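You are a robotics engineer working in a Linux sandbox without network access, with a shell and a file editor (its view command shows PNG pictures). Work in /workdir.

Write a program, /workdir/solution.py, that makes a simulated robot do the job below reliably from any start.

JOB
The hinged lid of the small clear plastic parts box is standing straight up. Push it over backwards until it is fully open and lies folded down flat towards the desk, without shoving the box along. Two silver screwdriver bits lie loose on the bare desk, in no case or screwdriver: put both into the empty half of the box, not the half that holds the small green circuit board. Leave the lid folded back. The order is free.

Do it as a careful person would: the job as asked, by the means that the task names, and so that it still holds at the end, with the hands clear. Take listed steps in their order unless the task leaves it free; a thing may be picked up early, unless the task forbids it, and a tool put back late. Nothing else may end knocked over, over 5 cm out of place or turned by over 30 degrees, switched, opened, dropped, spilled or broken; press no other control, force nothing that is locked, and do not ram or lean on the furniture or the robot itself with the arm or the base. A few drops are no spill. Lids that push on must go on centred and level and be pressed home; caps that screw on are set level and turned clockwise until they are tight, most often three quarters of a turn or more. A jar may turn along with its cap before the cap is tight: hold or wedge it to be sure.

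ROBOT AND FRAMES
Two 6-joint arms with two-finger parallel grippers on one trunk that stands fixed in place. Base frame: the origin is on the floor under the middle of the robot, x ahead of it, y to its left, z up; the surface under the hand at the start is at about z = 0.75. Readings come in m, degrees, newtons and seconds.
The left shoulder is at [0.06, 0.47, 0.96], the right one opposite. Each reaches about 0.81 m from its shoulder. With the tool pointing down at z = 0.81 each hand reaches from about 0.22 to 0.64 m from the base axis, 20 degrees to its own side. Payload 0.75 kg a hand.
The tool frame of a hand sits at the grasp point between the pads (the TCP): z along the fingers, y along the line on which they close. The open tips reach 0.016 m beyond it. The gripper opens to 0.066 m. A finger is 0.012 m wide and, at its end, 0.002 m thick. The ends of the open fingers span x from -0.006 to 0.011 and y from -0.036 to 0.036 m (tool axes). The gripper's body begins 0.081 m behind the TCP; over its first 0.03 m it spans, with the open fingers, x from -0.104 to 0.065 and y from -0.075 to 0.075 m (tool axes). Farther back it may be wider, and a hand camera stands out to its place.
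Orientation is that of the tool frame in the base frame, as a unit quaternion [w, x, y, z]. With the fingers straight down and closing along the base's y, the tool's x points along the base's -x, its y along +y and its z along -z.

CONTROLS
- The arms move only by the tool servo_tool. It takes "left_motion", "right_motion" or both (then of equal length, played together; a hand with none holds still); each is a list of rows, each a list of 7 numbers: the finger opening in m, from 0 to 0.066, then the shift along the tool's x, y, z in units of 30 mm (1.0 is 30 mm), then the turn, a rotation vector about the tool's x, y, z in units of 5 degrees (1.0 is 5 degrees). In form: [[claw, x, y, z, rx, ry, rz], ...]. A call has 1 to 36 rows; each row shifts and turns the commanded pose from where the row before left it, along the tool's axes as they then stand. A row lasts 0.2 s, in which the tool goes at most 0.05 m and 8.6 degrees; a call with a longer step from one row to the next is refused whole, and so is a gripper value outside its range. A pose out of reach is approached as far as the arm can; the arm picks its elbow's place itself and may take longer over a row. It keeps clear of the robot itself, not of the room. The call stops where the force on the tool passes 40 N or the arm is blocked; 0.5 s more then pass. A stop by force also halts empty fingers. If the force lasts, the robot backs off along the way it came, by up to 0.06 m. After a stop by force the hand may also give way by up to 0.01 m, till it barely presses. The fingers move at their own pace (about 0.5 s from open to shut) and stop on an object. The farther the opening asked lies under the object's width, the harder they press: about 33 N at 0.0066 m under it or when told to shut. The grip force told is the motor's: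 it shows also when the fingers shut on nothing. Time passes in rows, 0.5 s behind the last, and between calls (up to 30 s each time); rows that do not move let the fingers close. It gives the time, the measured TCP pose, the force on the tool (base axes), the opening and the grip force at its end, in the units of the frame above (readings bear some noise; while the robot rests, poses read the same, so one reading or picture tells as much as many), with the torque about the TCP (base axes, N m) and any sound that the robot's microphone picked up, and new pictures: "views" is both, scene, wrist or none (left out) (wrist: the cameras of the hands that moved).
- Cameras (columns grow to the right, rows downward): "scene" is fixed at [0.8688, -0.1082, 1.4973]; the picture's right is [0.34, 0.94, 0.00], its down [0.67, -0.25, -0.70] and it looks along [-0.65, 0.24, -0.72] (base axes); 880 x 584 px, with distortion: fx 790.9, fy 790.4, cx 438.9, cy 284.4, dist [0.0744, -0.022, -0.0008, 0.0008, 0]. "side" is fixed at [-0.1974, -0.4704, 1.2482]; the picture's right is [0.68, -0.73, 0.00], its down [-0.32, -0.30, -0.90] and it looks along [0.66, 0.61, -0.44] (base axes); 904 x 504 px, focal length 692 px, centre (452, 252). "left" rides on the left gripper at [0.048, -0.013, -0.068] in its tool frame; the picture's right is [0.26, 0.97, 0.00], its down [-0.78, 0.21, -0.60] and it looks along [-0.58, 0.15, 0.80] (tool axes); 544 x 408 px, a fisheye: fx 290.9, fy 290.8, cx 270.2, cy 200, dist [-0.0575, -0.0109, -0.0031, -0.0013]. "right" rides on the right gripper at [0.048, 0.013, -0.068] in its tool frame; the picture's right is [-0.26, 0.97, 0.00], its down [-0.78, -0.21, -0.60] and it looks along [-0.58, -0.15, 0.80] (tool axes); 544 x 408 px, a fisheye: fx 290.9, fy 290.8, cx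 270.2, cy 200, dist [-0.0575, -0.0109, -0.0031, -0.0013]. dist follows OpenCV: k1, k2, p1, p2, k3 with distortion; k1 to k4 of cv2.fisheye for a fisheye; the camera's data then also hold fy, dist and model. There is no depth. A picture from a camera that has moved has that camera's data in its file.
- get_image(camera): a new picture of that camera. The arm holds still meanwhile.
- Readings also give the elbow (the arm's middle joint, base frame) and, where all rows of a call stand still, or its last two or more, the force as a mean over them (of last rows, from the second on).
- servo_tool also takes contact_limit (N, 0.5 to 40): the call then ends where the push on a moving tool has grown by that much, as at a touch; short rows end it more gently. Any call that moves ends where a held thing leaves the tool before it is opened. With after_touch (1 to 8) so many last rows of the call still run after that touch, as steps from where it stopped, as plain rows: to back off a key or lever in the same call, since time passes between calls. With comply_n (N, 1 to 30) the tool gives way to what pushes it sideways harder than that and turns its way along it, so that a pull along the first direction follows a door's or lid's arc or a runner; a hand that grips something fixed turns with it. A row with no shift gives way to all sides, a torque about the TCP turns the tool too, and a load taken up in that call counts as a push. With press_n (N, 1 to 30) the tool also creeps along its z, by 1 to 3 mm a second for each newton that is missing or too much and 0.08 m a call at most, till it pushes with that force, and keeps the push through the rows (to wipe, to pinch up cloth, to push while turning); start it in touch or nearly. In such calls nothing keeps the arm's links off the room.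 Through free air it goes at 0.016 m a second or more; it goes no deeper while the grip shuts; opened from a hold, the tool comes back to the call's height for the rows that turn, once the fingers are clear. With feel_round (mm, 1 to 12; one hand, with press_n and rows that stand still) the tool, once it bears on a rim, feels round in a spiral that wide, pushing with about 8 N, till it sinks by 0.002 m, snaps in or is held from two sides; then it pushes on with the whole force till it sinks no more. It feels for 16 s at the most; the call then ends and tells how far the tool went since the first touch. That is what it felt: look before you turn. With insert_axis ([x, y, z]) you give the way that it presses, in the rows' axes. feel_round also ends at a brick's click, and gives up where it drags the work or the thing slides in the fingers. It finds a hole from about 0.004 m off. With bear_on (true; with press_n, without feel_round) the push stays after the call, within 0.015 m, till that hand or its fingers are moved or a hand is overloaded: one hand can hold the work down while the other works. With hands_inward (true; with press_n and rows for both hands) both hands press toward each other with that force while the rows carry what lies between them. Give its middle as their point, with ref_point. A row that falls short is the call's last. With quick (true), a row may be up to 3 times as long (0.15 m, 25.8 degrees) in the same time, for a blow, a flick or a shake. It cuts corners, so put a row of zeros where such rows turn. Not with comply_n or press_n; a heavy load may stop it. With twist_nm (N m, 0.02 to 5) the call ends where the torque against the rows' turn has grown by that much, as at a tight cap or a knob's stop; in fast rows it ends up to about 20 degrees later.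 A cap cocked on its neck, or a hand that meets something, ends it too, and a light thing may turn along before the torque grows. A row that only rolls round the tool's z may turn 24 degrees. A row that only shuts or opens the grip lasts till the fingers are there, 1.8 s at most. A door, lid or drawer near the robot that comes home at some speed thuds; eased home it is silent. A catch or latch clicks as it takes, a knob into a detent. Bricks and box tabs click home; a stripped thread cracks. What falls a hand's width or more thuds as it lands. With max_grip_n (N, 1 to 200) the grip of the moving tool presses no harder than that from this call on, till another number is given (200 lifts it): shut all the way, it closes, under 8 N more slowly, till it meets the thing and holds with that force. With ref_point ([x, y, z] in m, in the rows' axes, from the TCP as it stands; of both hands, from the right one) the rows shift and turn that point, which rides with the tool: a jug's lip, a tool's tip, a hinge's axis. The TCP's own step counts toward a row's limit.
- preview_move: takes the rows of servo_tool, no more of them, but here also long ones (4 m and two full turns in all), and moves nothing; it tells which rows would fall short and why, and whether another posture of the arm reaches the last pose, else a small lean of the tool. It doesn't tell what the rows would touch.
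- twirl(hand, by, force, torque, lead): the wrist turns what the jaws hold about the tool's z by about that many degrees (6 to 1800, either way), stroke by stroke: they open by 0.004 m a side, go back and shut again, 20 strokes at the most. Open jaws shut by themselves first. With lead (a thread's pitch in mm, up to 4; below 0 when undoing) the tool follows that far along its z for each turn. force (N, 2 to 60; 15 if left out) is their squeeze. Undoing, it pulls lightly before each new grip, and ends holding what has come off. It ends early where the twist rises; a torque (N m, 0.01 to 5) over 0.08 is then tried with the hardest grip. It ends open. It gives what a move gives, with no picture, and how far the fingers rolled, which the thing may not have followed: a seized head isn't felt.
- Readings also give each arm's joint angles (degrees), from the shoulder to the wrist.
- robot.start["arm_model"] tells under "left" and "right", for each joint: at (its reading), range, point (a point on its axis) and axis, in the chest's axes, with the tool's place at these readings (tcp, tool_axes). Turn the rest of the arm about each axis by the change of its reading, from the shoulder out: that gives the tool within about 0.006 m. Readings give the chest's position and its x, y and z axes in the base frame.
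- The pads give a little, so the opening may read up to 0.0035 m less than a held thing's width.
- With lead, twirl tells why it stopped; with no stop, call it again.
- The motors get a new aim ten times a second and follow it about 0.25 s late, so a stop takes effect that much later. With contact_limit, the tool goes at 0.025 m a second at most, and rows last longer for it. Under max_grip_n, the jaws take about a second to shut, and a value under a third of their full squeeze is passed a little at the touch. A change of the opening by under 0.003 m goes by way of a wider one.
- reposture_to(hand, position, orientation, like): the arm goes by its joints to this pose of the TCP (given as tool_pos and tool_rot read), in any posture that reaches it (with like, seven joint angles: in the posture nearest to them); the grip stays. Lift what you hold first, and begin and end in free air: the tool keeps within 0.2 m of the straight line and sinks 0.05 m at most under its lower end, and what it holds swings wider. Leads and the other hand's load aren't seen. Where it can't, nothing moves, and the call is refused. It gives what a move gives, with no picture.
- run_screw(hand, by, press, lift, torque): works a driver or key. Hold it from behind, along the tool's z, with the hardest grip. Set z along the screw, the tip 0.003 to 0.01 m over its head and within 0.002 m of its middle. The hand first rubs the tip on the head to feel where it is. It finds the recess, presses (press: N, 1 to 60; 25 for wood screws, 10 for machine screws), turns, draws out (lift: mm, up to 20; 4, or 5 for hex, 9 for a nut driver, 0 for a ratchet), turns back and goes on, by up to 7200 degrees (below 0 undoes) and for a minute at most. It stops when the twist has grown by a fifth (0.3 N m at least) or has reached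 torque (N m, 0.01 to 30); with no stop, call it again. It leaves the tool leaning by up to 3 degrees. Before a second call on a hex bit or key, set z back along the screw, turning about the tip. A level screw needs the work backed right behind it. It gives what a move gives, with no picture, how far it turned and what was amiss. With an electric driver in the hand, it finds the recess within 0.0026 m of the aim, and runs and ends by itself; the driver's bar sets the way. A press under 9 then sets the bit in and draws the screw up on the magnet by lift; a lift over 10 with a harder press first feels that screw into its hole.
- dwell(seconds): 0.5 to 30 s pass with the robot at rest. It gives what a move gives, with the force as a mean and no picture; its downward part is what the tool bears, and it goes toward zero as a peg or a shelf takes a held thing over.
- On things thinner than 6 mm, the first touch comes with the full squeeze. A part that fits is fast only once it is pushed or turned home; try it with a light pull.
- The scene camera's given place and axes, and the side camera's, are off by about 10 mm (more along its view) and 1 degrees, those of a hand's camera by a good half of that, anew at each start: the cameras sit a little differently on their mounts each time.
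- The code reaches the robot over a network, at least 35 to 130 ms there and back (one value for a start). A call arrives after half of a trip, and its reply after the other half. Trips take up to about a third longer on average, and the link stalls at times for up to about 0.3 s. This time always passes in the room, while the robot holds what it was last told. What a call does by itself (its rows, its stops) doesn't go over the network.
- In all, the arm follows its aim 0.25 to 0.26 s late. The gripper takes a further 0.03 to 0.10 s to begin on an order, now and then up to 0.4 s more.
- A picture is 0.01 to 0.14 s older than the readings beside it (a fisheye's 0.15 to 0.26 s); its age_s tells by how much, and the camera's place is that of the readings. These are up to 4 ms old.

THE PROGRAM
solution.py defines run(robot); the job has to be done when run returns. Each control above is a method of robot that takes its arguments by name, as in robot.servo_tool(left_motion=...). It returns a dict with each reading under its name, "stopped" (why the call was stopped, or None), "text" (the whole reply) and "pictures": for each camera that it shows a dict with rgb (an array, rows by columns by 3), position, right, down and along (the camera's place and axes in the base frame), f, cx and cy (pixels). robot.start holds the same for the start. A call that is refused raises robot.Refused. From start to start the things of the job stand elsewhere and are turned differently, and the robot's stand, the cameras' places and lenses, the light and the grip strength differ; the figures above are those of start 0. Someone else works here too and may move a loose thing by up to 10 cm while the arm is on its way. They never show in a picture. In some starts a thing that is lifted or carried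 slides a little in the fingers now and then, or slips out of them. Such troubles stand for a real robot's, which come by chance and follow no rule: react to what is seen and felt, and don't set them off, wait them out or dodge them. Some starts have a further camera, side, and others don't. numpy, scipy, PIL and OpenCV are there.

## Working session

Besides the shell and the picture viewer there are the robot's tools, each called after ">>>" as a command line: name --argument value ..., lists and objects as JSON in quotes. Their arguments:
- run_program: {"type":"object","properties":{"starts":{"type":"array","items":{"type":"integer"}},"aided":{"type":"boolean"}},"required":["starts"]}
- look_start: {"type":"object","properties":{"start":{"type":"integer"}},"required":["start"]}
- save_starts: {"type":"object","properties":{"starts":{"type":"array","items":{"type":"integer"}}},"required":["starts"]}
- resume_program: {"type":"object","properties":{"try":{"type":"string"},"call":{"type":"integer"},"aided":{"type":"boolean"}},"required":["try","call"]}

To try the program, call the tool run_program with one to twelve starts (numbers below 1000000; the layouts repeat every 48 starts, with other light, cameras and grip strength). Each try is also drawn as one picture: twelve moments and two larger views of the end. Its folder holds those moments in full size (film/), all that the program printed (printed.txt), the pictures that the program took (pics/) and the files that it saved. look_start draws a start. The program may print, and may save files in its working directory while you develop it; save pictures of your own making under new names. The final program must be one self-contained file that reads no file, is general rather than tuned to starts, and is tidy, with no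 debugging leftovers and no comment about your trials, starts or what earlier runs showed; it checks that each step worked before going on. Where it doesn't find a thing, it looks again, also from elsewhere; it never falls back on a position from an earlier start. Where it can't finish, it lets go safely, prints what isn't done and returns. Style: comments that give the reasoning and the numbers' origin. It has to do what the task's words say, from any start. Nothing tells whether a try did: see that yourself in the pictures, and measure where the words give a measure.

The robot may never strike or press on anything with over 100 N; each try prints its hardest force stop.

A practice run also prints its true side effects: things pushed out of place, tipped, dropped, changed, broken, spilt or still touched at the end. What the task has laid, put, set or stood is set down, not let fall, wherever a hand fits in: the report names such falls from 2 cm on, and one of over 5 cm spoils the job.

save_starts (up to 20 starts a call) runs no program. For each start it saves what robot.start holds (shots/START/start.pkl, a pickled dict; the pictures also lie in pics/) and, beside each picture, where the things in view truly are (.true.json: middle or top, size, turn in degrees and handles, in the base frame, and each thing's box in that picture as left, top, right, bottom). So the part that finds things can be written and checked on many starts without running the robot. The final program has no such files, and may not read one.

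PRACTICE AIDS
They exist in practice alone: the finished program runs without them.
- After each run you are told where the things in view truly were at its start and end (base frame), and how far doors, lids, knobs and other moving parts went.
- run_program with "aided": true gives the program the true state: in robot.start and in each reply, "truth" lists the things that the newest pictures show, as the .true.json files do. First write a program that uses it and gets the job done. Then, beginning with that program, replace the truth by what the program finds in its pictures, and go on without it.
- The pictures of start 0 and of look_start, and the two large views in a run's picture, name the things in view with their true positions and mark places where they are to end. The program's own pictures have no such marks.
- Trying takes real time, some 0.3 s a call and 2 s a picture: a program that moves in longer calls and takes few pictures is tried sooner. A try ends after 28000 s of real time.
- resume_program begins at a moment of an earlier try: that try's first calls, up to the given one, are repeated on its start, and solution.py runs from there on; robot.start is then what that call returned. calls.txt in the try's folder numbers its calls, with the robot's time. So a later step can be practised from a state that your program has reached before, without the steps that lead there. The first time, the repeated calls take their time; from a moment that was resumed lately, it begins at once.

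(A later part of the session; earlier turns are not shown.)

>>> run_program --starts '[1160,445,1471,1619,432,1668,1506,1542,408,1775,510,935]'

```text
start 1160: the program ran to its end; ended at 248 s after 184 calls; force stops 0; side effects: none; picture: runs/029_start1160/film.png
truly, at the start (base frame, m): clear parts box lid middle [0.414, -0.13, 0.811], turned to 94.8 degrees (shut 0.0, open 170.0); 1.8 mm flat bit middle [0.399, -0.227, 0.752], turned -60.0 degrees; clear parts box top [0.413, -0.079, 0.752], turned 145.0 degrees; 1.8 mm cross bit middle [0.606, 0.204, 0.752], turned 174.0 degrees; rear right second propeller blade middle [0.363, 0.164, 0.8], turned to -0.0 degrees (shut 0.0, open 360.0); soldering station middle [0.435, -0.35, 0.796], turned 90.0 degrees; rear right first propeller blade middle [0.389, 0.198, 0.8], turned to 0.0 degrees (shut 0.0, open 360.0); rear right motor middle [0.362, 0.197, 0.794], turned to 0.0 degrees (shut 0.0, open 360.0); tool roll pocket flap middle [0.427, 0.041, 0.758], turned to -0.0 degrees (shut 150.0, open 0.0); temperature dial middle [0.503, -0.33, 0.775], turned to -0.0 degrees (shut -60.0, open 60.0); battery door middle [0.391, 0.157, 0.76], turned to -0.0 degrees (shut 75.0, open 0.0); pry tool middle [0.461, 0.112, 0.771], turned -90.0 degrees; front right second propeller blade middle [0.496, 0.182, 0.821], turned to -0.0 degrees (shut 0.0, open 360.0); soldering station power button middle [0.494, -0.381, 0.783], slid to -0.0 (shut 0.0, open 0.002); rear right drone arm middle [0.373, 0.219, 0.785], turned to 0.0 degrees (shut 0.0, open 100.0); front right motor middle [0.488, 0.212, 0.815], turned to 0.0 degrees (shut 0.0, open 360.0)
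truly, at the end (base frame, m): clear parts box lid middle [0.391, -0.157, 0.78], turned to 170.0 degrees (shut 0.0, open 170.0); 1.8 mm flat bit middle [0.404, -0.086, 0.754], turned 145.0 degrees; clear parts box top [0.41, -0.077, 0.752], turned 145.0 degrees; 1.8 mm cross bit middle [0.433, -0.084, 0.754], turned -33.0 degrees; chipped propeller blade middle [0.333, 0.348, 0.8], turned to -0.0 degrees (shut 0.0, open 360.0); rear left first propeller blade middle [0.353, 0.352, 0.799], turned to 0.0 degrees (shut 0.0, open 360.0); rear left motor middle [0.342, 0.377, 0.793], turned to 0.0 degrees (shut 0.0, open 360.0); rear left drone arm middle [0.357, 0.359, 0.784], turned to 0.0 degrees (shut 0.0, open 100.0); front left second propeller blade middle [0.459, 0.359, 0.821], turned to 0.0 degrees (shut 0.0, open 360.0); front left first propeller blade middle [0.46, 0.369, 0.819], turned to 0.0 degrees (shut 0.0, open 360.0); soldering station middle [0.435, -0.35, 0.796], turned 90.0 degrees; 4.8 mm nut driver bit middle [0.352, 0.325, 0.767], turned -89.0 degrees; 5 mm nut driver bit middle [0.351, 0.316, 0.767], turned -89.0 degrees; 6 mm nut driver bit middle [0.35, 0.307, 0.767], turned -89.0 degrees; front left motor middle [0.471, 0.388, 0.814], turned to -0.0 degrees (shut 0.0, open 360.0); 5.5 mm nut driver bit middle [0.351, 0.298, 0.767], turned -89.0 degrees
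truly, parts that move: clear parts box lid turns from 0 (shut) to 170 (open) degrees: 94.8 at the start, 94.8 to 170 on the way, 170 at the end; rear right second propeller blade turns from 0 (shut) to 360 (open) degrees: -0 at the start, -0 to -0 on the way, -0 at the end; rear right first propeller blade turns from 0 (shut) to 360 (open) degrees: 0 at the start, 0 to 0 on the way, 0 at the end; rear right motor turns from 0 (shut) to 360 (open) degrees: 0 at the start, 0 to 0 on the way, 0 at the end; tool roll pocket flap turns from 150 (shut) to 0 (open) degrees: -0 at the start, -0 to -0 on the way, -0 at the end; temperature dial turns from -60 (shut) to 60 (open) degrees: -0 at the start, -0 to -0 on the way, -0 at the end; battery door turns from 75 (shut) to 0 (open) degrees: -0 at the start, -0 to -0 on the way, -0 at the end; front right second propeller blade turns from 0 (shut) to 360 (open) degrees: -0 at the start, -0 to -0 on the way, -0 at the end
Done: the lid lies flat and both bits are in the box.

start 445: the program ran to its end; ended at 220 s after 161 calls; force stops 0; side effects: none; picture: runs/029_start445/film.png
truly, at the start (base frame, m): clear parts box lid middle [0.369, 0.002, 0.811], turned to 95.1 degrees (shut 0.0, open 170.0); 1.8 mm flat bit middle [0.349, -0.177, 0.752], turned -60.0 degrees; clear parts box top [0.382, -0.047, 0.752], turned -21.0 degrees; 1.8 mm cross bit middle [0.556, 0.254, 0.752], turned 174.0 degrees; rear right second propeller blade middle [0.313, 0.214, 0.8], turned to -0.0 degrees (shut 0.0, open 360.0); rear right first propeller blade middle [0.339, 0.248, 0.8], turned to 0.0 degrees (shut 0.0, open 360.0); rear right motor middle [0.312, 0.247, 0.794], turned to 0.0 degrees (shut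 0.0, open 360.0); front right second propeller blade middle [0.446, 0.232, 0.821], turned to -0.0 degrees (shut 0.0, open 360.0); front right motor middle [0.438, 0.262, 0.815], turned to 0.0 degrees (shut 0.0, open 360.0); spare motor board middle [0.326, -0.024, 0.755], turned 70.0 degrees; clear parts box middle [0.354, -0.037, 0.761], turned -21.0 degrees; rear right drone arm middle [0.323, 0.269, 0.785], turned to 0.0 degrees (shut 0.0, open 100.0); front right first propeller blade middle [0.463, 0.27, 0.821], turned to -0.0 degrees (shut 0.0, open 360.0); battery door middle [0.341, 0.207, 0.76], turned to -0.0 degrees (shut 75.0, open 0.0); front right drone arm middle [0.432, 0.276, 0.801], turned to 0.0 degrees (shut 0.0, open 100.0); pry tool middle [0.411, 0.162, 0.771], turned -90.0 degrees
truly, at the end (base frame, m): clear parts box lid middle [0.378, 0.034, 0.78], turned to 170.0 degrees (shut 0.0, open 170.0); 1.8 mm flat bit middle [0.375, -0.054, 0.754], turned -19.0 degrees; clear parts box top [0.381, -0.047, 0.752], turned -20.0 degrees; 1.8 mm cross bit middle [0.396, -0.051, 0.754], turned 164.0 degrees; front left second propeller blade middle [0.409, 0.409, 0.821], turned to 0.0 degrees (shut 0.0, open 360.0); front left first propeller blade middle [0.41, 0.419, 0.819], turned to 0.0 degrees (shut 0.0, open 360.0); rear left first propeller blade middle [0.303, 0.402, 0.799], turned to 0.0 degrees (shut 0.0, open 360.0); chipped propeller blade middle [0.283, 0.398, 0.8], turned to -0.0 degrees (shut 0.0, open 360.0); camera drone middle [0.387, 0.344, 0.789], turned -87.0 degrees; rear left motor middle [0.292, 0.427, 0.793], turned to 0.0 degrees (shut 0.0, open 360.0); front left motor middle [0.421, 0.438, 0.814], turned to -0.0 degrees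 (shut 0.0, open 360.0); soldering station middle [0.385, -0.3, 0.796], turned 90.0 degrees; rear left drone arm middle [0.307, 0.409, 0.784], turned to 0.0 degrees (shut 0.0, open 100.0); front left drone arm middle [0.417, 0.424, 0.8], turned to 0.0 degrees (shut 0.0, open 100.0); rear right first propeller blade middle [0.339, 0.248, 0.8], turned to 0.0 degrees (shut 0.0, open 360.0); 6 mm nut driver bit middle [0.3, 0.357, 0.767], turned -89.0 degrees
truly, parts that move: clear parts box lid turns from 0 (shut) to 170 (open) degrees: 95.1 at the start, 95.1 to 170 on the way, 170 at the end; rear right second propeller blade turns from 0 (shut) to 360 (open) degrees: -0 at the start, -0 to -0 on the way, -0 at the end; rear right first propeller blade turns from 0 (shut) to 360 (open) degrees: 0 at the start, 0 to 0 on the way, 0 at the end; rear right motor turns from 0 (shut) to 360 (open) degrees: 0 at the start, 0 to 0 on the way, 0 at the end; front right second propeller blade turns from 0 (shut) to 360 (open) degrees: -0 at the start, -0 to -0 on the way, -0 at the end; front right motor turns from 0 (shut) to 360 (open) degrees: 0 at the start, 0 to 0 on the way, 0 at the end; rear right drone arm turns from 0 (shut) to 100 (open) degrees: 0 at the start, 0 to 0 on the way, 0 at the end; front right first propeller blade turns from 0 (shut) to 360 (open) degrees: -0 at the start, -0 to -0 on the way, -0 at the end
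Setback: the fingers missed the bit.
Done: the lid lies flat and both bits are in the box.

start 1471: the program ran to its end; ended at 249 s after 180 calls; force stops 0; side effects: none; picture: runs/029_start1471/film.png
truly, at the start (base frame, m): clear parts box lid middle [0.344, -0.038, 0.811], turned to 95.1 degrees (shut 0.0, open 170.0); 1.8 mm flat bit middle [0.349, -0.127, 0.752], turned -60.0 degrees; clear parts box top [0.327, 0.01, 0.752], turned 164.0 degrees; 1.8 mm cross bit middle [0.556, 0.304, 0.752], turned 174.0 degrees; rear right second propeller blade middle [0.313, 0.264, 0.8], turned to -0.0 degrees (shut 0.0, open 360.0); tool roll pocket flap middle [0.377, 0.141, 0.758], turned to -0.0 degrees (shut 150.0, open 0.0); pry tool middle [0.411, 0.212, 0.771], turned -90.0 degrees; rear right first propeller blade middle [0.339, 0.298, 0.8], turned to 0.0 degrees (shut 0.0, open 360.0); front right second propeller blade middle [0.446, 0.282, 0.821], turned to -0.0 degrees (shut 0.0, open 360.0); rear right motor middle [0.312, 0.297, 0.794], turned to 0.0 degrees (shut 0.0, open 360.0); battery door middle [0.341, 0.257, 0.76], turned to -0.0 degrees (shut 75.0, open 0.0); clear parts box middle [0.356, 0.001, 0.761], turned 164.0 degrees; small bit case middle [0.458, 0.17, 0.757], turned -61.0 degrees; drone top cover middle [0.411, 0.263, 0.766], turned 97.0 degrees; front right motor middle [0.438, 0.312, 0.815], turned to 0.0 degrees (shut 0.0, open 360.0); rear right drone arm middle [0.323, 0.319, 0.785], turned to 0.0 degrees (shut 0.0, open 100.0)
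truly, at the end (base frame, m): clear parts box lid middle [0.332, -0.071, 0.78], turned to 170.0 degrees (shut 0.0, open 170.0); 1.8 mm flat bit middle [0.33, -0.005, 0.754], turned -13.0 degrees; clear parts box top [0.325, 0.011, 0.752], turned 164.0 degrees; 1.8 mm cross bit middle [0.318, 0.009, 0.754], turned 164.0 degrees; soldering station plug middle [0.422, -0.46, 0.835], turned 180.0 degrees; rear right first propeller blade middle [0.339, 0.298, 0.8], turned to 0.0 degrees (shut 0.0, open 360.0); rear right motor middle [0.312, 0.297, 0.794], turned to 0.0 degrees (shut 0.0, open 360.0); rear right drone arm middle [0.323, 0.319, 0.785], turned to 0.0 degrees (shut 0.0, open 100.0); front right motor middle [0.438, 0.312, 0.815], turned to 0.0 degrees (shut 0.0, open 360.0); front left second propeller blade middle [0.409, 0.459, 0.821], turned to 0.0 degrees (shut 0.0, open 360.0); camera drone middle [0.387, 0.394, 0.789], turned -87.0 degrees; rear right second propeller blade middle [0.313, 0.264, 0.8], turned to -0.0 degrees (shut 0.0, open 360.0); rear left first propeller blade middle [0.303, 0.452, 0.799], turned to 0.0 degrees (shut 0.0, open 360.0); chipped propeller blade middle [0.283, 0.448, 0.8], turned to -0.0 degrees (shut 0.0, open 360.0); front right drone arm middle [0.432, 0.326, 0.801], turned to 0.0 degrees (shut 0.0, open 100.0); front left first propeller blade middle [0.41, 0.469, 0.819], turned to 0.0 degrees (shut 0.0, open 360.0)
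truly, parts that move: clear parts box lid turns from 0 (shut) to 170 (open) degrees: 95.1 at the start, 95.1 to 170 on the way, 170 at the end; rear right second propeller blade turns from 0 (shut) to 360 (open) degrees: -0 at the start, -0 to -0 on the way, -0 at the end; tool roll pocket flap turns from 150 (shut) to 0 (open) degrees: -0 at the start, -0 to -0 on the way, -0 at the end; rear right first propeller blade turns from 0 (shut) to 360 (open) degrees: 0 at the start, 0 to 0 on the way, 0 at the end; front right second propeller blade turns from 0 (shut) to 360 (open) degrees: -0 at the start, -0 to -0 on the way, -0 at the end; rear right motor turns from 0 (shut) to 360 (open) degrees: 0 at the start, 0 to 0 on the way, 0 at the end; battery door turns from 75 (shut) to 0 (open) degrees: -0 at the start, -0 to -0 on the way, -0 at the end; front right motor turns from 0 (shut) to 360 (open) degrees: 0 at the start, 0 to 0 on the way, 0 at the end
Done: the lid lies flat and both bits are in the box.

start 1619: the program ran to its end; ended at 198 s after 133 calls; force stops 0; side effects: none; picture: runs/029_start1619/film.png
truly, at the start (base frame, m): clear parts box lid middle [0.485, -0.049, 0.811], turned to 94.8 degrees (shut 0.0, open 170.0); 1.8 mm flat bit middle [0.399, -0.177, 0.752], turned -60.0 degrees; clear parts box top [0.44, -0.072, 0.752], turned -100.0 degrees; 1.8 mm cross bit middle [0.606, 0.254, 0.752], turned 174.0 degrees; rear right second propeller blade middle [0.363, 0.214, 0.8], turned to -0.0 degrees (shut 0.0, open 360.0); rear right motor middle [0.362, 0.247, 0.794], turned to 0.0 degrees (shut 0.0, open 360.0); rear right first propeller blade middle [0.389, 0.248, 0.8], turned to 0.0 degrees (shut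 0.0, open 360.0); tool roll pocket flap middle [0.427, 0.091, 0.758], turned to -0.0 degrees (shut 150.0, open 0.0); battery door middle [0.391, 0.207, 0.76], turned to -0.0 degrees (shut 75.0, open 0.0); rear right drone arm middle [0.373, 0.269, 0.785], turned to 0.0 degrees (shut 0.0, open 100.0); pry tool middle [0.461, 0.162, 0.771], turned -90.0 degrees; front right second propeller blade middle [0.496, 0.232, 0.821], turned to -0.0 degrees (shut 0.0, open 360.0); front right motor middle [0.488, 0.262, 0.815], turned to 0.0 degrees (shut 0.0, open 360.0); drone top cover middle [0.461, 0.213, 0.766], turned 97.0 degrees; steel case opener middle [0.41, 0.251, 0.754], turned -90.0 degrees; front right drone arm middle [0.482, 0.276, 0.801], turned to 0.0 degrees (shut 0.0, open 100.0)
truly, at the end (base frame, m): clear parts box lid middle [0.52, -0.052, 0.78], turned to 170.0 degrees (shut 0.0, open 170.0); 1.8 mm flat bit middle [0.44, -0.063, 0.754], turned -98.0 degrees; clear parts box top [0.441, -0.07, 0.752], turned -99.0 degrees; 1.8 mm cross bit middle [0.454, -0.09, 0.754], turned 92.0 degrees; chipped propeller blade middle [0.333, 0.399, 0.8], turned to -0.0 degrees (shut 0.0, open 360.0); rear left first propeller blade middle [0.353, 0.402, 0.799], turned to 0.0 degrees (shut 0.0, open 360.0); rear left motor middle [0.342, 0.427, 0.793], turned to 0.0 degrees (shut 0.0, open 360.0); rear left drone arm middle [0.357, 0.409, 0.784], turned to 0.0 degrees (shut 0.0, open 100.0); front left second propeller blade middle [0.459, 0.41, 0.821], turned to 0.0 degrees (shut 0.0, open 360.0); 6 mm nut driver bit middle [0.35, 0.357, 0.767], turned -89.0 degrees; 5.5 mm nut driver bit middle [0.351, 0.349, 0.767], turned -89.0 degrees; 5 mm nut driver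 bit middle [0.351, 0.366, 0.767], turned -89.0 degrees; 4.8 mm nut driver bit middle [0.352, 0.375, 0.767], turned -89.0 degrees; 4.5 mm nut driver bit middle [0.35, 0.34, 0.767], turned -89.0 degrees; front left first propeller blade middle [0.46, 0.419, 0.819], turned to 0.0 degrees (shut 0.0, open 360.0); 3.5 mm nut driver bit middle [0.35, 0.331, 0.767], turned -89.0 degrees
truly, parts that move: clear parts box lid turns from 0 (shut) to 170 (open) degrees: 94.8 at the start, 94.8 to 170 on the way, 170 at the end; rear right second propeller blade turns from 0 (shut) to 360 (open) degrees: -0 at the start, -0 to -0 on the way, -0 at the end; rear right motor turns from 0 (shut) to 360 (open) degrees: 0 at the start, 0 to 0 on the way, 0 at the end; rear right first propeller blade turns from 0 (shut) to 360 (open) degrees: 0 at the start, 0 to 0 on the way, 0 at the end; tool roll pocket flap turns from 150 (shut) to 0 (open) degrees: -0 at the start, -0 to -0 on the way, -0 at the end; battery door turns from 75 (shut) to 0 (open) degrees: -0 at the start, -0 to -0 on the way, -0 at the end; rear right drone arm turns from 0 (shut) to 100 (open) degrees: 0 at the start, 0 to 0 on the way, 0 at the end; front right second propeller blade turns from 0 (shut) to 360 (open) degrees: -0 at the start, -0 to -0 on the way, -0 at the end
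Done: the lid lies flat and both bits are in the box.

start 432: the program ran to its end; ended at 285 s after 201 calls; force stops 0; side effects: none; picture: runs/029_start432/film.png
truly, at the start (base frame, m): clear parts box lid middle [0.344, -0.057, 0.811], turned to 95.8 degrees (shut 0.0, open 170.0); 1.8 mm flat bit middle [0.349, -0.177, 0.752], turned -60.0 degrees; clear parts box top [0.313, -0.012, 0.754], turned -179.0 degrees; 1.8 mm cross bit middle [0.556, 0.254, 0.752], turned 174.0 degrees; rear right second propeller blade middle [0.312, 0.213, 0.799], turned to -0.0 degrees (shut 0.0, open 360.0); rear right first propeller blade middle [0.339, 0.248, 0.799], turned to 0.0 degrees (shut 0.0, open 360.0); rear right motor middle [0.312, 0.247, 0.793], turned to -0.0 degrees (shut 0.0, open 360.0); front right second propeller blade middle [0.446, 0.232, 0.821], turned to -0.0 degrees (shut 0.0, open 360.0); front right motor middle [0.438, 0.262, 0.815], turned to -0.0 degrees (shut 0.0, open 360.0); rear right drone arm middle [0.323, 0.268, 0.785], turned to -0.0 degrees (shut 0.0, open 100.0); pry tool middle [0.411, 0.162, 0.77], turned -90.0 degrees; battery door middle [0.341, 0.207, 0.76], turned to -0.0 degrees (shut 75.0, open 0.0); front right first propeller blade middle [0.462, 0.27, 0.821], turned to -0.0 degrees (shut 0.0, open 360.0); tool roll pocket flap middle [0.377, 0.091, 0.758], turned to -0.0 degrees (shut 150.0, open 0.0); front right drone arm middle [0.431, 0.275, 0.801], turned to 0.0 degrees (shut 0.0, open 100.0); drone top cover middle [0.411, 0.213, 0.766], turned 97.0 degrees
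truly, at the end (base frame, m): clear parts box lid middle [0.343, -0.089, 0.778], turned to 168.5 degrees (shut 0.0, open 170.0); 1.8 mm flat bit middle [0.323, -0.017, 0.755], turned -174.0 degrees; clear parts box top [0.312, -0.012, 0.754], turned -179.0 degrees; 1.8 mm cross bit middle [0.315, -0.008, 0.756], turned 180.0 degrees; front left second propeller blade middle [0.408, 0.41, 0.822], turned to 0.0 degrees (shut 0.0, open 360.0); front left first propeller blade middle [0.409, 0.42, 0.819], turned to -0.0 degrees (shut 0.0, open 360.0); rear left first propeller blade middle [0.302, 0.402, 0.799], turned to -0.0 degrees (shut 0.0, open 360.0); chipped propeller blade middle [0.282, 0.399, 0.8], turned to -0.0 degrees (shut 0.0, open 360.0); rear left motor middle [0.291, 0.427, 0.793], turned to -0.0 degrees (shut 0.0, open 360.0); front left motor middle [0.42, 0.439, 0.814], turned to -0.0 degrees (shut 0.0, open 360.0); camera drone middle [0.386, 0.345, 0.789], turned -86.0 degrees; rear left drone arm middle [0.306, 0.409, 0.784], turned to -0.0 degrees (shut 0.0, open 100.0); soldering station middle [0.385, -0.3, 0.796], turned 90.0 degrees; front left drone arm middle [0.416, 0.425, 0.801], turned to 0.0 degrees (shut 0.0, open 100.0); 6 mm nut driver bit middle [0.299, 0.357, 0.767], turned -89.0 degrees; 5 mm nut driver bit middle [0.301, 0.366, 0.767], turned -89.0 degrees
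truly, parts that move: clear parts box lid turns from 0 (shut) to 170 (open) degrees: 95.8 at the start, 95.8 to 168.5 on the way, 168.5 at the end; rear right second propeller blade turns from 0 (shut) to 360 (open) degrees: -0 at the start, -0 to -0 on the way, -0 at the end; rear right first propeller blade turns from 0 (shut) to 360 (open) degrees: 0 at the start, 0 to 0 on the way, 0 at the end; rear right motor turns from 0 (shut) to 360 (open) degrees: -0 at the start, -0 to -0 on the way, -0 at the end; front right second propeller blade turns from 0 (shut) to 360 (open) degrees: -0 at the start, -0 to -0 on the way, -0 at the end; front right motor turns from 0 (shut) to 360 (open) degrees: -0 at the start, -0 to -0 on the way, -0 at the end; rear right drone arm turns from 0 (shut) to 100 (open) degrees: -0 at the start, -0 to -0 on the way, -0 at the end; battery door turns from 75 (shut) to 0 (open) degrees: -0 at the start, -0 to -0 on the way, -0 at the end
Done: the lid lies flat and both bits are in the box.

start 1668: the program ran to its end; ended at 256 s after 180 calls; force stops 0; side effects: none; picture: runs/029_start1668/film.png
truly, at the start (base frame, m): clear parts box lid middle [0.428, -0.144, 0.811], turned to 94.8 degrees (shut 0.0, open 170.0); 1.8 mm flat bit middle [0.399, -0.227, 0.752], turned -60.0 degrees; clear parts box top [0.424, -0.093, 0.752], turned 149.0 degrees; 1.8 mm cross bit middle [0.606, 0.204, 0.752], turned 174.0 degrees; rear right second propeller blade middle [0.363, 0.164, 0.8], turned to -0.0 degrees (shut 0.0, open 360.0); rear right motor middle [0.362, 0.197, 0.794], turned to 0.0 degrees (shut 0.0, open 360.0); rear right first propeller blade middle [0.389, 0.198, 0.8], turned to 0.0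 degrees (shut 0.0, open 360.0); soldering station middle [0.435, -0.35, 0.796], turned 90.0 degrees; tool roll pocket flap middle [0.427, 0.041, 0.758], turned to -0.0 degrees (shut 150.0, open 0.0); battery door middle [0.391, 0.157, 0.76], turned to -0.0 degrees (shut 75.0, open 0.0); rear right drone arm middle [0.373, 0.219, 0.785], turned to 0.0 degrees (shut 0.0, open 100.0); pry tool middle [0.461, 0.112, 0.771], turned -90.0 degrees; front right second propeller blade middle [0.496, 0.182, 0.821], turned to -0.0 degrees (shut 0.0, open 360.0); front right motor middle [0.488, 0.212, 0.815], turned to 0.0 degrees (shut 0.0, open 360.0); temperature dial middle [0.503, -0.33, 0.775], turned to -0.0 degrees (shut -60.0, open 60.0); drone top cover middle [0.461, 0.163, 0.766], turned 97.0 degrees
truly, at the end (base frame, m): clear parts box lid middle [0.409, -0.172, 0.78], turned to 170.0 degrees (shut 0.0, open 170.0); 1.8 mm flat bit middle [0.429, -0.115, 0.754], turned 137.0 degrees; clear parts box top [0.422, -0.091, 0.752], turned 149.0 degrees; 1.8 mm cross bit middle [0.423, -0.109, 0.754], turned -42.0 degrees; chipped propeller blade middle [0.333, 0.348, 0.8], turned to -0.0 degrees (shut 0.0, open 360.0); rear left first propeller blade middle [0.353, 0.352, 0.799], turned to 0.0 degrees (shut 0.0, open 360.0); rear left motor middle [0.342, 0.377, 0.793], turned to 0.0 degrees (shut 0.0, open 360.0); rear left drone arm middle [0.357, 0.359, 0.784], turned to 0.0 degrees (shut 0.0, open 100.0); front left second propeller blade middle [0.459, 0.359, 0.821], turned to 0.0 degrees (shut 0.0, open 360.0); front left first propeller blade middle [0.46, 0.369, 0.819], turned to 0.0 degrees (shut 0.0, open 360.0); soldering station middle [0.435, -0.35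, 0.796], turned 90.0 degrees; 4.8 mm nut driver bit middle [0.352, 0.325, 0.767], turned -89.0 degrees; front left motor middle [0.471, 0.388, 0.814], turned to -0.0 degrees (shut 0.0, open 360.0); 5 mm nut driver bit middle [0.351, 0.316, 0.767], turned -89.0 degrees; 6 mm nut driver bit middle [0.35, 0.307, 0.767], turned -89.0 degrees; 5.5 mm nut driver bit middle [0.351, 0.298, 0.767], turned -89.0 degrees
truly, parts that move: clear parts box lid turns from 0 (shut) to 170 (open) degrees: 94.8 at the start, 94.8 to 170 on the way, 170 at the end; rear right second propeller blade turns from 0 (shut) to 360 (open) degrees: -0 at the start, -0 to -0 on the way, -0 at the end; rear right motor turns from 0 (shut) to 360 (open) degrees: 0 at the start, 0 to 0 on the way, 0 at the end; rear right first propeller blade turns from 0 (shut) to 360 (open) degrees: 0 at the start, 0 to 0 on the way, 0 at the end; tool roll pocket flap turns from 150 (shut) to 0 (open) degrees: -0 at the start, -0 to -0 on the way, -0 at the end; battery door turns from 75 (shut) to 0 (open) degrees: -0 at the start, -0 to -0 on the way, -0 at the end; rear right drone arm turns from 0 (shut) to 100 (open) degrees: 0 at the start, 0 to 0 on the way, 0 at the end; front right second propeller blade turns from 0 (shut) to 360 (open) degrees: -0 at the start, -0 to -0 on the way, -0 at the end
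Done: the lid lies flat and both bits are in the box.

start 1506: the program ran to its end; ended at 251 s after 176 calls; force stops 0; side effects: none; picture: runs/029_start1506/film.png
truly, at the start (base frame, m): clear parts box lid middle [0.353, -0.018, 0.811], turned to 94.8 degrees (shut 0.0, open 170.0); 1.8 mm flat bit middle [0.299, -0.177, 0.752], turned -60.0 degrees; clear parts box top [0.348, -0.069, 0.752], turned -42.0 degrees; 1.8 mm cross bit middle [0.506, 0.254, 0.752], turned 174.0 degrees; clear parts box middle [0.326, -0.049, 0.761], turned -42.0 degrees; front right second propeller blade middle [0.396, 0.232, 0.821], turned to -0.0 degrees (shut 0.0, open 360.0); rear right second propeller blade middle [0.263, 0.214, 0.8], turned to -0.0 degrees (shut 0.0, open 360.0); spare motor board middle [0.303, -0.027, 0.755], turned 49.0 degrees; rear right first propeller blade middle [0.289, 0.248, 0.8], turned to 0.0 degrees (shut 0.0, open 360.0); front right motor middle [0.388, 0.262, 0.815], turned to 0.0 degrees (shut 0.0, open 360.0); screw of the rear right first propeller blade middle [0.261, 0.248, 0.801], turned -90.0 degrees; front right first propeller blade middle [0.413, 0.27, 0.821], turned to -0.0 degrees (shut 0.0, open 360.0); rear right motor middle [0.262, 0.247, 0.794], turned to 0.0 degrees (shut 0.0, open 360.0); soldering station middle [0.335, -0.3, 0.796], turned 90.0 degrees; front right drone arm middle [0.382, 0.276, 0.801], turned to 0.0 degrees (shut 0.0, open 100.0); rear right drone arm middle [0.273, 0.269, 0.785], turned to 0.0 degrees (shut 0.0, open 100.0)
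truly, at the end (base frame, m): clear parts box lid middle [0.377, 0.008, 0.78], turned to 170.0 degrees (shut 0.0, open 170.0); 1.8 mm flat bit middle [0.334, -0.07, 0.754], turned -43.0 degrees; clear parts box top [0.348, -0.069, 0.752], turned -42.0 degrees; 1.8 mm cross bit middle [0.357, -0.073, 0.754], turned 140.0 degrees; front left second propeller blade middle [0.359, 0.41, 0.821], turned to 0.0 degrees (shut 0.0, open 360.0); front left first propeller blade middle [0.36, 0.419, 0.819], turned to 0.0 degrees (shut 0.0, open 360.0); front left motor middle [0.371, 0.438, 0.814], turned to -0.0 degrees (shut 0.0, open 360.0); soldering station middle [0.335, -0.3, 0.796], turned 90.0 degrees; front left drone arm middle [0.367, 0.424, 0.8], turned to 0.0 degrees (shut 0.0, open 100.0); camera drone middle [0.337, 0.345, 0.789], turned -87.0 degrees; front right first propeller blade middle [0.413, 0.27, 0.821], turned to -0.0 degrees (shut 0.0, open 360.0); front right motor middle [0.388, 0.262, 0.815], turned to 0.0 degrees (shut 0.0, open 360.0); drone camera middle [0.401, 0.354, 0.791], turned to 0.0 degrees (shut 0.0, open -85.0); rear left first propeller blade middle [0.252, 0.402, 0.799], turned to 0.0 degrees (shut 0.0, open 360.0); front right drone arm middle [0.382, 0.276, 0.801], turned to 0.0 degrees (shut 0.0, open 100.0); soldering station plug middle [0.372, -0.51, 0.835], turned -180.0 degrees
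truly, parts that move: clear parts box lid turns from 0 (shut) to 170 (open) degrees: 94.8 at the start, 94.8 to 170 on the way, 170 at the end; front right second propeller blade turns from 0 (shut) to 360 (open) degrees: -0 at the start, -0 to -0 on the way, -0 at the end; rear right second propeller blade turns from 0 (shut) to 360 (open) degrees: -0 at the start, -0 to -0 on the way, -0 at the end; rear right first propeller blade turns from 0 (shut) to 360 (open) degrees: 0 at the start, 0 to 0 on the way, 0 at the end; front right motor turns from 0 (shut) to 360 (open) degrees: 0 at the start, 0 to 0 on the way, 0 at the end; front right first propeller blade turns from 0 (shut) to 360 (open) degrees: -0 at the start, -0 to -0 on the way, -0 at the end; rear right motor turns from 0 (shut) to 360 (open) degrees: 0 at the start, 0 to 0 on the way, 0 at the end; front right drone arm turns from 0 (shut) to 100 (open) degrees: 0 at the start, 0 to 0 on the way, 0 at the end
Done: the lid lies flat and both bits are in the box.

start 1542: the program ran to its end; ended at 208 s after 142 calls; force stops 0; side effects: none; picture: runs/029_start1542/film.png
truly, at the start (base frame, m): clear parts box lid middle [0.403, 0.024, 0.811], turned to 94.8 degrees (shut 0.0, open 170.0); 1.8 mm flat bit middle [0.349, -0.127, 0.752], turned -60.0 degrees; clear parts box top [0.454, 0.027, 0.752], turned 57.0 degrees; 1.8 mm cross bit middle [0.556, 0.304, 0.752], turned 174.0 degrees; front right second propeller blade middle [0.446, 0.282, 0.821], turned to -0.0 degrees (shut 0.0, open 360.0); front right first propeller blade middle [0.463, 0.32, 0.821], turned to -0.0 degrees (shut 0.0, open 360.0); front right motor middle [0.438, 0.312, 0.815], turned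 to 0.0 degrees (shut 0.0, open 360.0); front right drone arm middle [0.432, 0.326, 0.801], turned to 0.0 degrees (shut 0.0, open 100.0); rear right first propeller blade middle [0.339, 0.298, 0.8], turned to 0.0 degrees (shut 0.0, open 360.0); rear right second propeller blade middle [0.313, 0.264, 0.8], turned to -0.0 degrees (shut 0.0, open 360.0); soldering station middle [0.385, -0.25, 0.796], turned 90.0 degrees; rear right motor middle [0.312, 0.297, 0.794], turned to 0.0 degrees (shut 0.0, open 360.0); drone top cover middle [0.411, 0.263, 0.766], turned 97.0 degrees; pry tool middle [0.411, 0.212, 0.771], turned -90.0 degrees; drone camera middle [0.451, 0.404, 0.791], turned to 0.0 degrees (shut 0.0, open -85.0); spare motor board middle [0.42, -0.024, 0.755], turned 147.0 degrees
truly, at the end (base frame, m): clear parts box lid middle [0.373, 0.041, 0.78], turned to 170.0 degrees (shut 0.0, open 170.0); 1.8 mm flat bit middle [0.472, 0.032, 0.754], turned 61.0 degrees; clear parts box top [0.453, 0.025, 0.752], turned 57.0 degrees; 1.8 mm cross bit middle [0.452, 0.019, 0.754], turned 58.0 degrees; screw of the rear right first propeller blade middle [0.312, 0.298, 0.801], turned -90.0 degrees; rear right first propeller blade middle [0.339, 0.298, 0.8], turned to 0.0 degrees (shut 0.0, open 360.0); screw of the rear right second propeller blade middle [0.316, 0.29, 0.801], turned -90.0 degrees; soldering station plug middle [0.422, -0.46, 0.835], turned 180.0 degrees; rear right motor middle [0.312, 0.297, 0.794], turned to 0.0 degrees (shut 0.0, open 360.0); drone power button middle [0.374, 0.37, 0.786], slid to -0.0 (shut 0.0, open 0.001); front right motor middle [0.438, 0.312, 0.815], turned to 0.0 degrees (shut 0.0, open 360.0); rear right drone arm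 middle [0.323, 0.319, 0.785], turned to 0.0 degrees (shut 0.0, open 100.0); front left second propeller blade middle [0.409, 0.459, 0.821], turned to 0.0 degrees (shut 0.0, open 360.0); camera drone middle [0.387, 0.394, 0.789], turned -87.0 degrees; rear right second propeller blade middle [0.313, 0.264, 0.8], turned to -0.0 degrees (shut 0.0, open 360.0); rear left first propeller blade middle [0.303, 0.452, 0.799], turned to 0.0 degrees (shut 0.0, open 360.0)
truly, parts that move: clear parts box lid turns from 0 (shut) to 170 (open) degrees: 94.8 at the start, 94.8 to 170 on the way, 170 at the end; front right second propeller blade turns from 0 (shut) to 360 (open) degrees: -0 at the start, -0 to -0 on the way, -0 at the end; front right first propeller blade turns from 0 (shut) to 360 (open) degrees: -0 at the start, -0 to -0 on the way, -0 at the end; front right motor turns from 0 (shut) to 360 (open) degrees: 0 at the start, 0 to 0 on the way, 0 at the end; front right drone arm turns from 0 (shut) to 100 (open) degrees: 0 at the start, 0 to 0 on the way, 0 at the end; rear right first propeller blade turns from 0 (shut) to 360 (open) degrees: 0 at the start, 0 to 0 on the way, 0 at the end; rear right second propeller blade turns from 0 (shut) to 360 (open) degrees: -0 at the start, -0 to -0 on the way, -0 at the end; rear right motor turns from 0 (shut) to 360 (open) degrees: 0 at the start, 0 to 0 on the way, 0 at the end
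Done: the lid lies flat and both bits are in the box.

start 408: the program ran to its end; ended at 251 s after 190 calls; force stops 0; side effects: none; picture: runs/029_start408/film.png
truly, at the start (base frame, m): clear parts box lid middle [0.431, -0.13, 0.811], turned to 94.8 degrees (shut 0.0, open 170.0); 1.8 mm flat bit middle [0.349, -0.227, 0.752], turned -60.0 degrees; clear parts box top [0.396, -0.093, 0.752], turned -172.0 degrees; 1.8 mm cross bit middle [0.556, 0.204, 0.752], turned 174.0 degrees; rear right second propeller blade middle [0.313, 0.164, 0.8], turned to -0.0 degrees (shut 0.0, open 360.0); pry tool middle [0.411, 0.112, 0.771], turned -90.0 degrees; tool roll pocket flap middle [0.377, 0.041, 0.758], turned to -0.0 degrees (shut 150.0, open 0.0); front right second propeller blade middle [0.446, 0.182, 0.821], turned to -0.0 degrees (shut 0.0, open 360.0); rear right first propeller blade middle [0.339, 0.198, 0.8], turned to 0.0 degrees (shut 0.0, open 360.0); rear right motor middle [0.312, 0.197, 0.794], turned to 0.0 degrees (shut 0.0, open 360.0); battery door middle [0.341, 0.157, 0.76], turned to -0.0 degrees (shut 75.0, open 0.0); soldering station middle [0.385, -0.35, 0.796], turned 90.0 degrees; front right motor middle [0.438, 0.212, 0.815], turned to 0.0 degrees (shut 0.0, open 360.0); drone top cover middle [0.41, 0.163, 0.766], turned 97.0 degrees; soldering station power button middle [0.445, -0.381, 0.783], slid to -0.0 (shut 0.0, open 0.002); small bit case middle [0.458, 0.07, 0.757], turned -61.0 degrees
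truly, at the end (base frame, m): clear parts box lid middle [0.434, -0.165, 0.78], turned to 170.0 degrees (shut 0.0, open 170.0); 1.8 mm flat bit middle [0.405, -0.109, 0.754], turned 13.0 degrees; clear parts box top [0.396, -0.093, 0.752], turned -173.0 degrees; 1.8 mm cross bit middle [0.417, -0.111, 0.754], turned 7.0 degrees; front left second propeller blade middle [0.409, 0.36, 0.821], turned to 0.0 degrees (shut 0.0, open 360.0); front left first propeller blade middle [0.41, 0.369, 0.819], turned to 0.0 degrees (shut 0.0, open 360.0); rear left first propeller blade middle [0.302, 0.352, 0.799], turned to 0.0 degrees (shut 0.0, open 360.0); chipped propeller blade middle [0.283, 0.348, 0.8], turned to -0.0 degrees (shut 0.0, open 360.0); rear left motor middle [0.292, 0.377, 0.793], turned to 0.0 degrees (shut 0.0, open 360.0); front left motor middle [0.421, 0.388, 0.814], turned to -0.0 degrees (shut 0.0, open 360.0); soldering station middle [0.385, -0.35, 0.796], turned 90.0 degrees; rear left drone arm middle [0.307, 0.359, 0.784], turned to 0.0 degrees (shut 0.0, open 100.0); front left drone arm middle [0.417, 0.374, 0.8], turned to 0.0 degrees (shut 0.0, open 100.0); camera drone middle [0.387, 0.295, 0.789], turned -87.0 degrees; 4.8 mm nut driver bit middle [0.302, 0.325, 0.767], turned -89.0 degrees; 5 mm nut driver bit middle [0.301, 0.316, 0.767], turned -89.0 degrees
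truly, parts that move: clear parts box lid turns from 0 (shut) to 170 (open) degrees: 94.8 at the start, 94.8 to 170 on the way, 170 at the end; rear right second propeller blade turns from 0 (shut) to 360 (open) degrees: -0 at the start, -0 to -0 on the way, -0 at the end; tool roll pocket flap turns from 150 (shut) to 0 (open) degrees: -0 at the start, -0 to -0 on the way, -0 at the end; front right second propeller blade turns from 0 (shut) to 360 (open) degrees: -0 at the start, -0 to -0 on the way, -0 at the end; rear right first propeller blade turns from 0 (shut) to 360 (open) degrees: 0 at the start, 0 to 0 on the way, 0 at the end; rear right motor turns from 0 (shut) to 360 (open) degrees: 0 at the start, 0 to 0 on the way, 0 at the end; battery door turns from 75 (shut) to 0 (open) degrees: -0 at the start, -0 to -0 on the way, -0 at the end; front right motor turns from 0 (shut) to 360 (open) degrees: 0 at the start, 0 to 0 on the way, 0 at the end
Setback: the box is no longer where it was.
Setback: the box is no longer where it was.
Setback: the box is no longer where it was.
Done: the lid lies flat and both bits are in the box.

start 1775: the program ran to its end; ended at 217 s after 157 calls; force stops 0; side effects: none; picture: runs/029_start1775/film.png
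truly, at the start (base frame, m): clear parts box lid middle [0.491, -0.05, 0.811], turned to 94.8 degrees (shut 0.0, open 170.0); 1.8 mm flat bit middle [0.349, -0.127, 0.752], turned -60.0 degrees; clear parts box top [0.44, -0.05, 0.752], turned -126.0 degrees; 1.8 mm cross bit middle [0.556, 0.304, 0.752], turned 174.0 degrees; rear right second propeller blade middle [0.313, 0.264, 0.8], turned to -0.0 degrees (shut 0.0, open 360.0); soldering station middle [0.385, -0.25, 0.796], turned 90.0 degrees; screw of the rear right second propeller blade middle [0.316, 0.29, 0.801], turned -90.0 degrees; tool roll pocket flap middle [0.377, 0.141, 0.758], turned to -0.0 degrees (shut 150.0, open 0.0); front right second propeller blade middle [0.446, 0.282, 0.821], turned to -0.0 degrees (shut 0.0, open 360.0); rear right first propeller blade middle [0.339, 0.298, 0.8], turned to 0.0 degrees (shut 0.0, open 360.0); rear right motor middle [0.312, 0.297, 0.794], turned to 0.0 degrees (shut 0.0, open 360.0); pry tool middle [0.411, 0.212, 0.771], turned -90.0 degrees; temperature dial middle [0.453, -0.23, 0.775], turned to -0.0 degrees (shut -60.0, open 60.0); battery door middle [0.341, 0.257, 0.76], turned to -0.0 degrees (shut 75.0, open 0.0); front right motor middle [0.438, 0.312, 0.815], turned to 0.0 degrees (shut 0.0, open 360.0); rear right drone arm middle [0.323, 0.319, 0.785], turned to 0.0 degrees (shut 0.0, open 100.0)
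truly, at the end (base frame, m): clear parts box lid middle [0.519, -0.071, 0.78], turned to 170.0 degrees (shut 0.0, open 170.0); 1.8 mm flat bit middle [0.458, -0.055, 0.754], turned 57.0 degrees; clear parts box top [0.44, -0.051, 0.752], turned -125.0 degrees; 1.8 mm cross bit middle [0.447, -0.07, 0.754], turned 58.0 degrees; rear right first propeller blade middle [0.339, 0.298, 0.8], turned to 0.0 degrees (shut 0.0, open 360.0); soldering station plug middle [0.422, -0.46, 0.835], turned 180.0 degrees; rear right motor middle [0.312, 0.297, 0.794], turned to 0.0 degrees (shut 0.0, open 360.0); rear right drone arm middle [0.323, 0.319, 0.785], turned to 0.0 degrees (shut 0.0, open 100.0); front left second propeller blade middle [0.409, 0.459, 0.821], turned to 0.0 degrees (shut 0.0, open 360.0); front right motor middle [0.438, 0.312, 0.815], turned to 0.0 degrees (shut 0.0, open 360.0); camera drone middle [0.387, 0.394, 0.789], turned -87.0 degrees; rear right second propeller blade middle [0.313, 0.264, 0.8], turned to -0.0 degrees (shut 0.0, open 360.0); rear left first propeller blade middle [0.303, 0.452, 0.799], turned to 0.0 degrees (shut 0.0, open 360.0); chipped propeller blade middle [0.283, 0.448, 0.8], turned to -0.0 degrees (shut 0.0, open 360.0); front right drone arm middle [0.432, 0.326, 0.801], turned to 0.0 degrees (shut 0.0, open 100.0); front left first propeller blade middle [0.41, 0.469, 0.819], turned to 0.0 degrees (shut 0.0, open 360.0)
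truly, parts that move: clear parts box lid turns from 0 (shut) to 170 (open) degrees: 94.8 at the start, 94.8 to 170 on the way, 170 at the end; rear right second propeller blade turns from 0 (shut) to 360 (open) degrees: -0 at the start, -0 to -0 on the way, -0 at the end; tool roll pocket flap turns from 150 (shut) to 0 (open) degrees: -0 at the start, -0 to -0 on the way, -0 at the end; front right second propeller blade turns from 0 (shut) to 360 (open) degrees: -0 at the start, -0 to -0 on the way, -0 at the end; rear right first propeller blade turns from 0 (shut) to 360 (open) degrees: 0 at the start, 0 to 0 on the way, 0 at the end; rear right motor turns from 0 (shut) to 360 (open) degrees: 0 at the start, 0 to 0 on the way, 0 at the end; temperature dial turns from -60 (shut) to 60 (open) degrees: -0 at the start, -0 to -0 on the way, -0 at the end; battery door turns from 75 (shut) to 0 (open) degrees: -0 at the start, -0 to -0 on the way, -0 at the end
Done: the lid lies flat and both bits are in the box.

start 510: the program ran to its end; ended at 226 s after 163 calls; force stops 0; side effects: none; picture: runs/029_start510/film.png
truly, at the start (base frame, m): clear parts box lid middle [0.527, -0.094, 0.811], turned to 94.8 degrees (shut 0.0, open 170.0); 1.8 mm flat bit middle [0.349, -0.227, 0.752], turned -60.0 degrees; clear parts box top [0.505, -0.14, 0.752], turned -61.0 degrees; 1.8 mm cross bit middle [0.556, 0.204, 0.752], turned 174.0 degrees; rear right second propeller blade middle [0.313, 0.164, 0.8], turned to -0.0 degrees (shut 0.0, open 360.0); rear right first propeller blade middle [0.339, 0.198, 0.8], turned to 0.0 degrees (shut 0.0, open 360.0); rear right motor middle [0.312, 0.197, 0.794], turned to 0.0 degrees (shut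 0.0, open 360.0); front right second propeller blade middle [0.446, 0.182, 0.821], turned to -0.0 degrees (shut 0.0, open 360.0); rear right drone arm middle [0.323, 0.219, 0.785], turned to 0.0 degrees (shut 0.0, open 100.0); battery door middle [0.341, 0.157, 0.76], turned to -0.0 degrees (shut 75.0, open 0.0); tool roll pocket flap middle [0.377, 0.041, 0.758], turned to -0.0 degrees (shut 150.0, open 0.0); pry tool middle [0.411, 0.112, 0.771], turned -90.0 degrees; soldering station middle [0.385, -0.35, 0.796], turned 90.0 degrees; front right motor middle [0.438, 0.212, 0.815], turned to 0.0 degrees (shut 0.0, open 360.0); front right first propeller blade middle [0.463, 0.22, 0.821], turned to -0.0 degrees (shut 0.0, open 360.0); drone top cover middle [0.411, 0.163, 0.766], turned 97.0 degrees
truly, at the end (base frame, m): clear parts box lid middle [0.558, -0.078, 0.78], turned to 170.0 degrees (shut 0.0, open 170.0); 1.8 mm flat bit middle [0.512, -0.131, 0.754], turned -61.0 degrees; clear parts box top [0.505, -0.14, 0.752], turned -61.0 degrees; 1.8 mm cross bit middle [0.514, -0.147, 0.754], turned 118.0 degrees; front left second propeller blade middle [0.409, 0.359, 0.821], turned to 0.0 degrees (shut 0.0, open 360.0); front left first propeller blade middle [0.41, 0.369, 0.819], turned to 0.0 degrees (shut 0.0, open 360.0); rear left first propeller blade middle [0.303, 0.352, 0.799], turned to 0.0 degrees (shut 0.0, open 360.0); front left motor middle [0.421, 0.388, 0.814], turned to -0.0 degrees (shut 0.0, open 360.0); chipped propeller blade middle [0.283, 0.348, 0.8], turned to -0.0 degrees (shut 0.0, open 360.0); rear left motor middle [0.292, 0.377, 0.793], turned to 0.0 degrees (shut 0.0, open 360.0); soldering station middle [0.385, -0.35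, 0.796], turned 90.0 degrees; front left drone arm middle [0.417, 0.374, 0.8], turned to 0.0 degrees (shut 0.0, open 100.0); rear left drone arm middle [0.307, 0.359, 0.784], turned to 0.0 degrees (shut 0.0, open 100.0); camera drone middle [0.387, 0.294, 0.789], turned -87.0 degrees; 4.8 mm nut driver bit middle [0.302, 0.325, 0.767], turned -89.0 degrees; 5 mm nut driver bit middle [0.301, 0.316, 0.767], turned -89.0 degrees
truly, parts that move: clear parts box lid turns from 0 (shut) to 170 (open) degrees: 94.8 at the start, 94.8 to 170 on the way, 170 at the end; rear right second propeller blade turns from 0 (shut) to 360 (open) degrees: -0 at the start, -0 to -0 on the way, -0 at the end; rear right first propeller blade turns from 0 (shut) to 360 (open) degrees: 0 at the start, 0 to 0 on the way, 0 at the end; rear right motor turns from 0 (shut) to 360 (open) degrees: 0 at the start, 0 to 0 on the way, 0 at the end; front right second propeller blade turns from 0 (shut) to 360 (open) degrees: -0 at the start, -0 to -0 on the way, -0 at the end; rear right drone arm turns from 0 (shut) to 100 (open) degrees: 0 at the start, 0 to 0 on the way, 0 at the end; battery door turns from 75 (shut) to 0 (open) degrees: -0 at the start, -0 to -0 on the way, -0 at the end; tool roll pocket flap turns from 150 (shut) to 0 (open) degrees: -0 at the start, -0 to -0 on the way, -0 at the end
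Done: the lid lies flat and both bits are in the box.

start 935: the program ran to its end; ended at 234 s after 159 calls; force stops 0; side effects: none; picture: runs/029_start935/film.png
truly, at the start (base frame, m): clear parts box lid middle [0.298, -0.064, 0.811], turned to 95.4 degrees (shut 0.0, open 170.0); 1.8 mm flat bit middle [0.349, -0.177, 0.752], turned -60.0 degrees; clear parts box top [0.332, -0.026, 0.752], turned 103.0 degrees; 1.8 mm cross bit middle [0.556, 0.254, 0.752], turned 174.0 degrees; rear right second propeller blade middle [0.313, 0.214, 0.8], turned to -0.0 degrees (shut 0.0, open 360.0); rear right first propeller blade middle [0.339, 0.248, 0.8], turned to 0.0 degrees (shut 0.0, open 360.0); rear right motor middle [0.312, 0.247, 0.794], turned to 0.0 degrees (shut 0.0, open 360.0); soldering station middle [0.385, -0.3, 0.796], turned 90.0 degrees; front right second propeller blade middle [0.446, 0.232, 0.821], turned to -0.0 degrees (shut 0.0, open 360.0); tool roll pocket flap middle [0.377, 0.091, 0.758], turned to -0.0 degrees (shut 150.0, open 0.0); rear right drone arm middle [0.323, 0.269, 0.785], turned to 0.0 degrees (shut 0.0, open 100.0); battery door middle [0.341, 0.207, 0.76], turned to -0.0 degrees (shut 75.0, open 0.0); pry tool middle [0.411, 0.162, 0.771], turned -90.0 degrees; front right motor middle [0.438, 0.262, 0.815], turned to 0.0 degrees (shut 0.0, open 360.0); spare motor board middle [0.344, -0.086, 0.755], turned -167.0 degrees; clear parts box middle [0.338, -0.055, 0.761], turned 103.0 degrees
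truly, at the end (base frame, m): clear parts box lid middle [0.265, -0.073, 0.78], turned to 170.0 degrees (shut 0.0, open 170.0); 1.8 mm flat bit middle [0.32, -0.016, 0.754], turned -75.0 degrees; clear parts box top [0.333, -0.028, 0.752], turned 102.0 degrees; 1.8 mm cross bit middle [0.328, -0.031, 0.754], turned 104.0 degrees; front left second propeller blade middle [0.409, 0.409, 0.821], turned to 0.0 degrees (shut 0.0, open 360.0); front left first propeller blade middle [0.41, 0.419, 0.819], turned to 0.0 degrees (shut 0.0, open 360.0); rear left first propeller blade middle [0.303, 0.402, 0.799], turned to 0.0 degrees (shut 0.0, open 360.0); chipped propeller blade middle [0.283, 0.398, 0.8], turned to -0.0 degrees (shut 0.0, open 360.0); soldering station middle [0.385, -0.3, 0.796], turned 90.0 degrees; front left motor middle [0.421, 0.438, 0.814], turned to -0.0 degrees (shut 0.0, open 360.0); rear left motor middle [0.292, 0.427, 0.793], turned to 0.0 degrees (shut 0.0, open 360.0); camera drone middle [0.387, 0.344, 0.789], turned -87.0 degrees; rear left drone arm middle [0.307, 0.409, 0.784], turned to 0.0 degrees (shut 0.0, open 100.0); front left drone arm middle [0.417, 0.424, 0.8], turned to 0.0 degrees (shut 0.0, open 100.0); 6 mm nut driver bit middle [0.3, 0.357, 0.767], turned -89.0 degrees; 5 mm nut driver bit middle [0.301, 0.366, 0.767], turned -89.0 degrees
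truly, parts that move: clear parts box lid turns from 0 (shut) to 170 (open) degrees: 95.4 at the start, 95.4 to 170 on the way, 170 at the end; rear right second propeller blade turns from 0 (shut) to 360 (open) degrees: -0 at the start, -0 to -0 on the way, -0 at the end; rear right first propeller blade turns from 0 (shut) to 360 (open) degrees: 0 at the start, 0 to 0 on the way, 0 at the end; rear right motor turns from 0 (shut) to 360 (open) degrees: 0 at the start, 0 to 0 on the way, 0 at the end; front right second propeller blade turns from 0 (shut) to 360 (open) degrees: -0 at the start, -0 to -0 on the way, -0 at the end; tool roll pocket flap turns from 150 (shut) to 0 (open) degrees: -0 at the start, -0 to -0 on the way, -0 at the end; rear right drone arm turns from 0 (shut) to 100 (open) degrees: 0 at the start, 0 to 0 on the way, 0 at the end; battery door turns from 75 (shut) to 0 (open) degrees: -0 at the start, -0 to -0 on the way, -0 at the end
Done: the lid lies flat and both bits are in the box.
```

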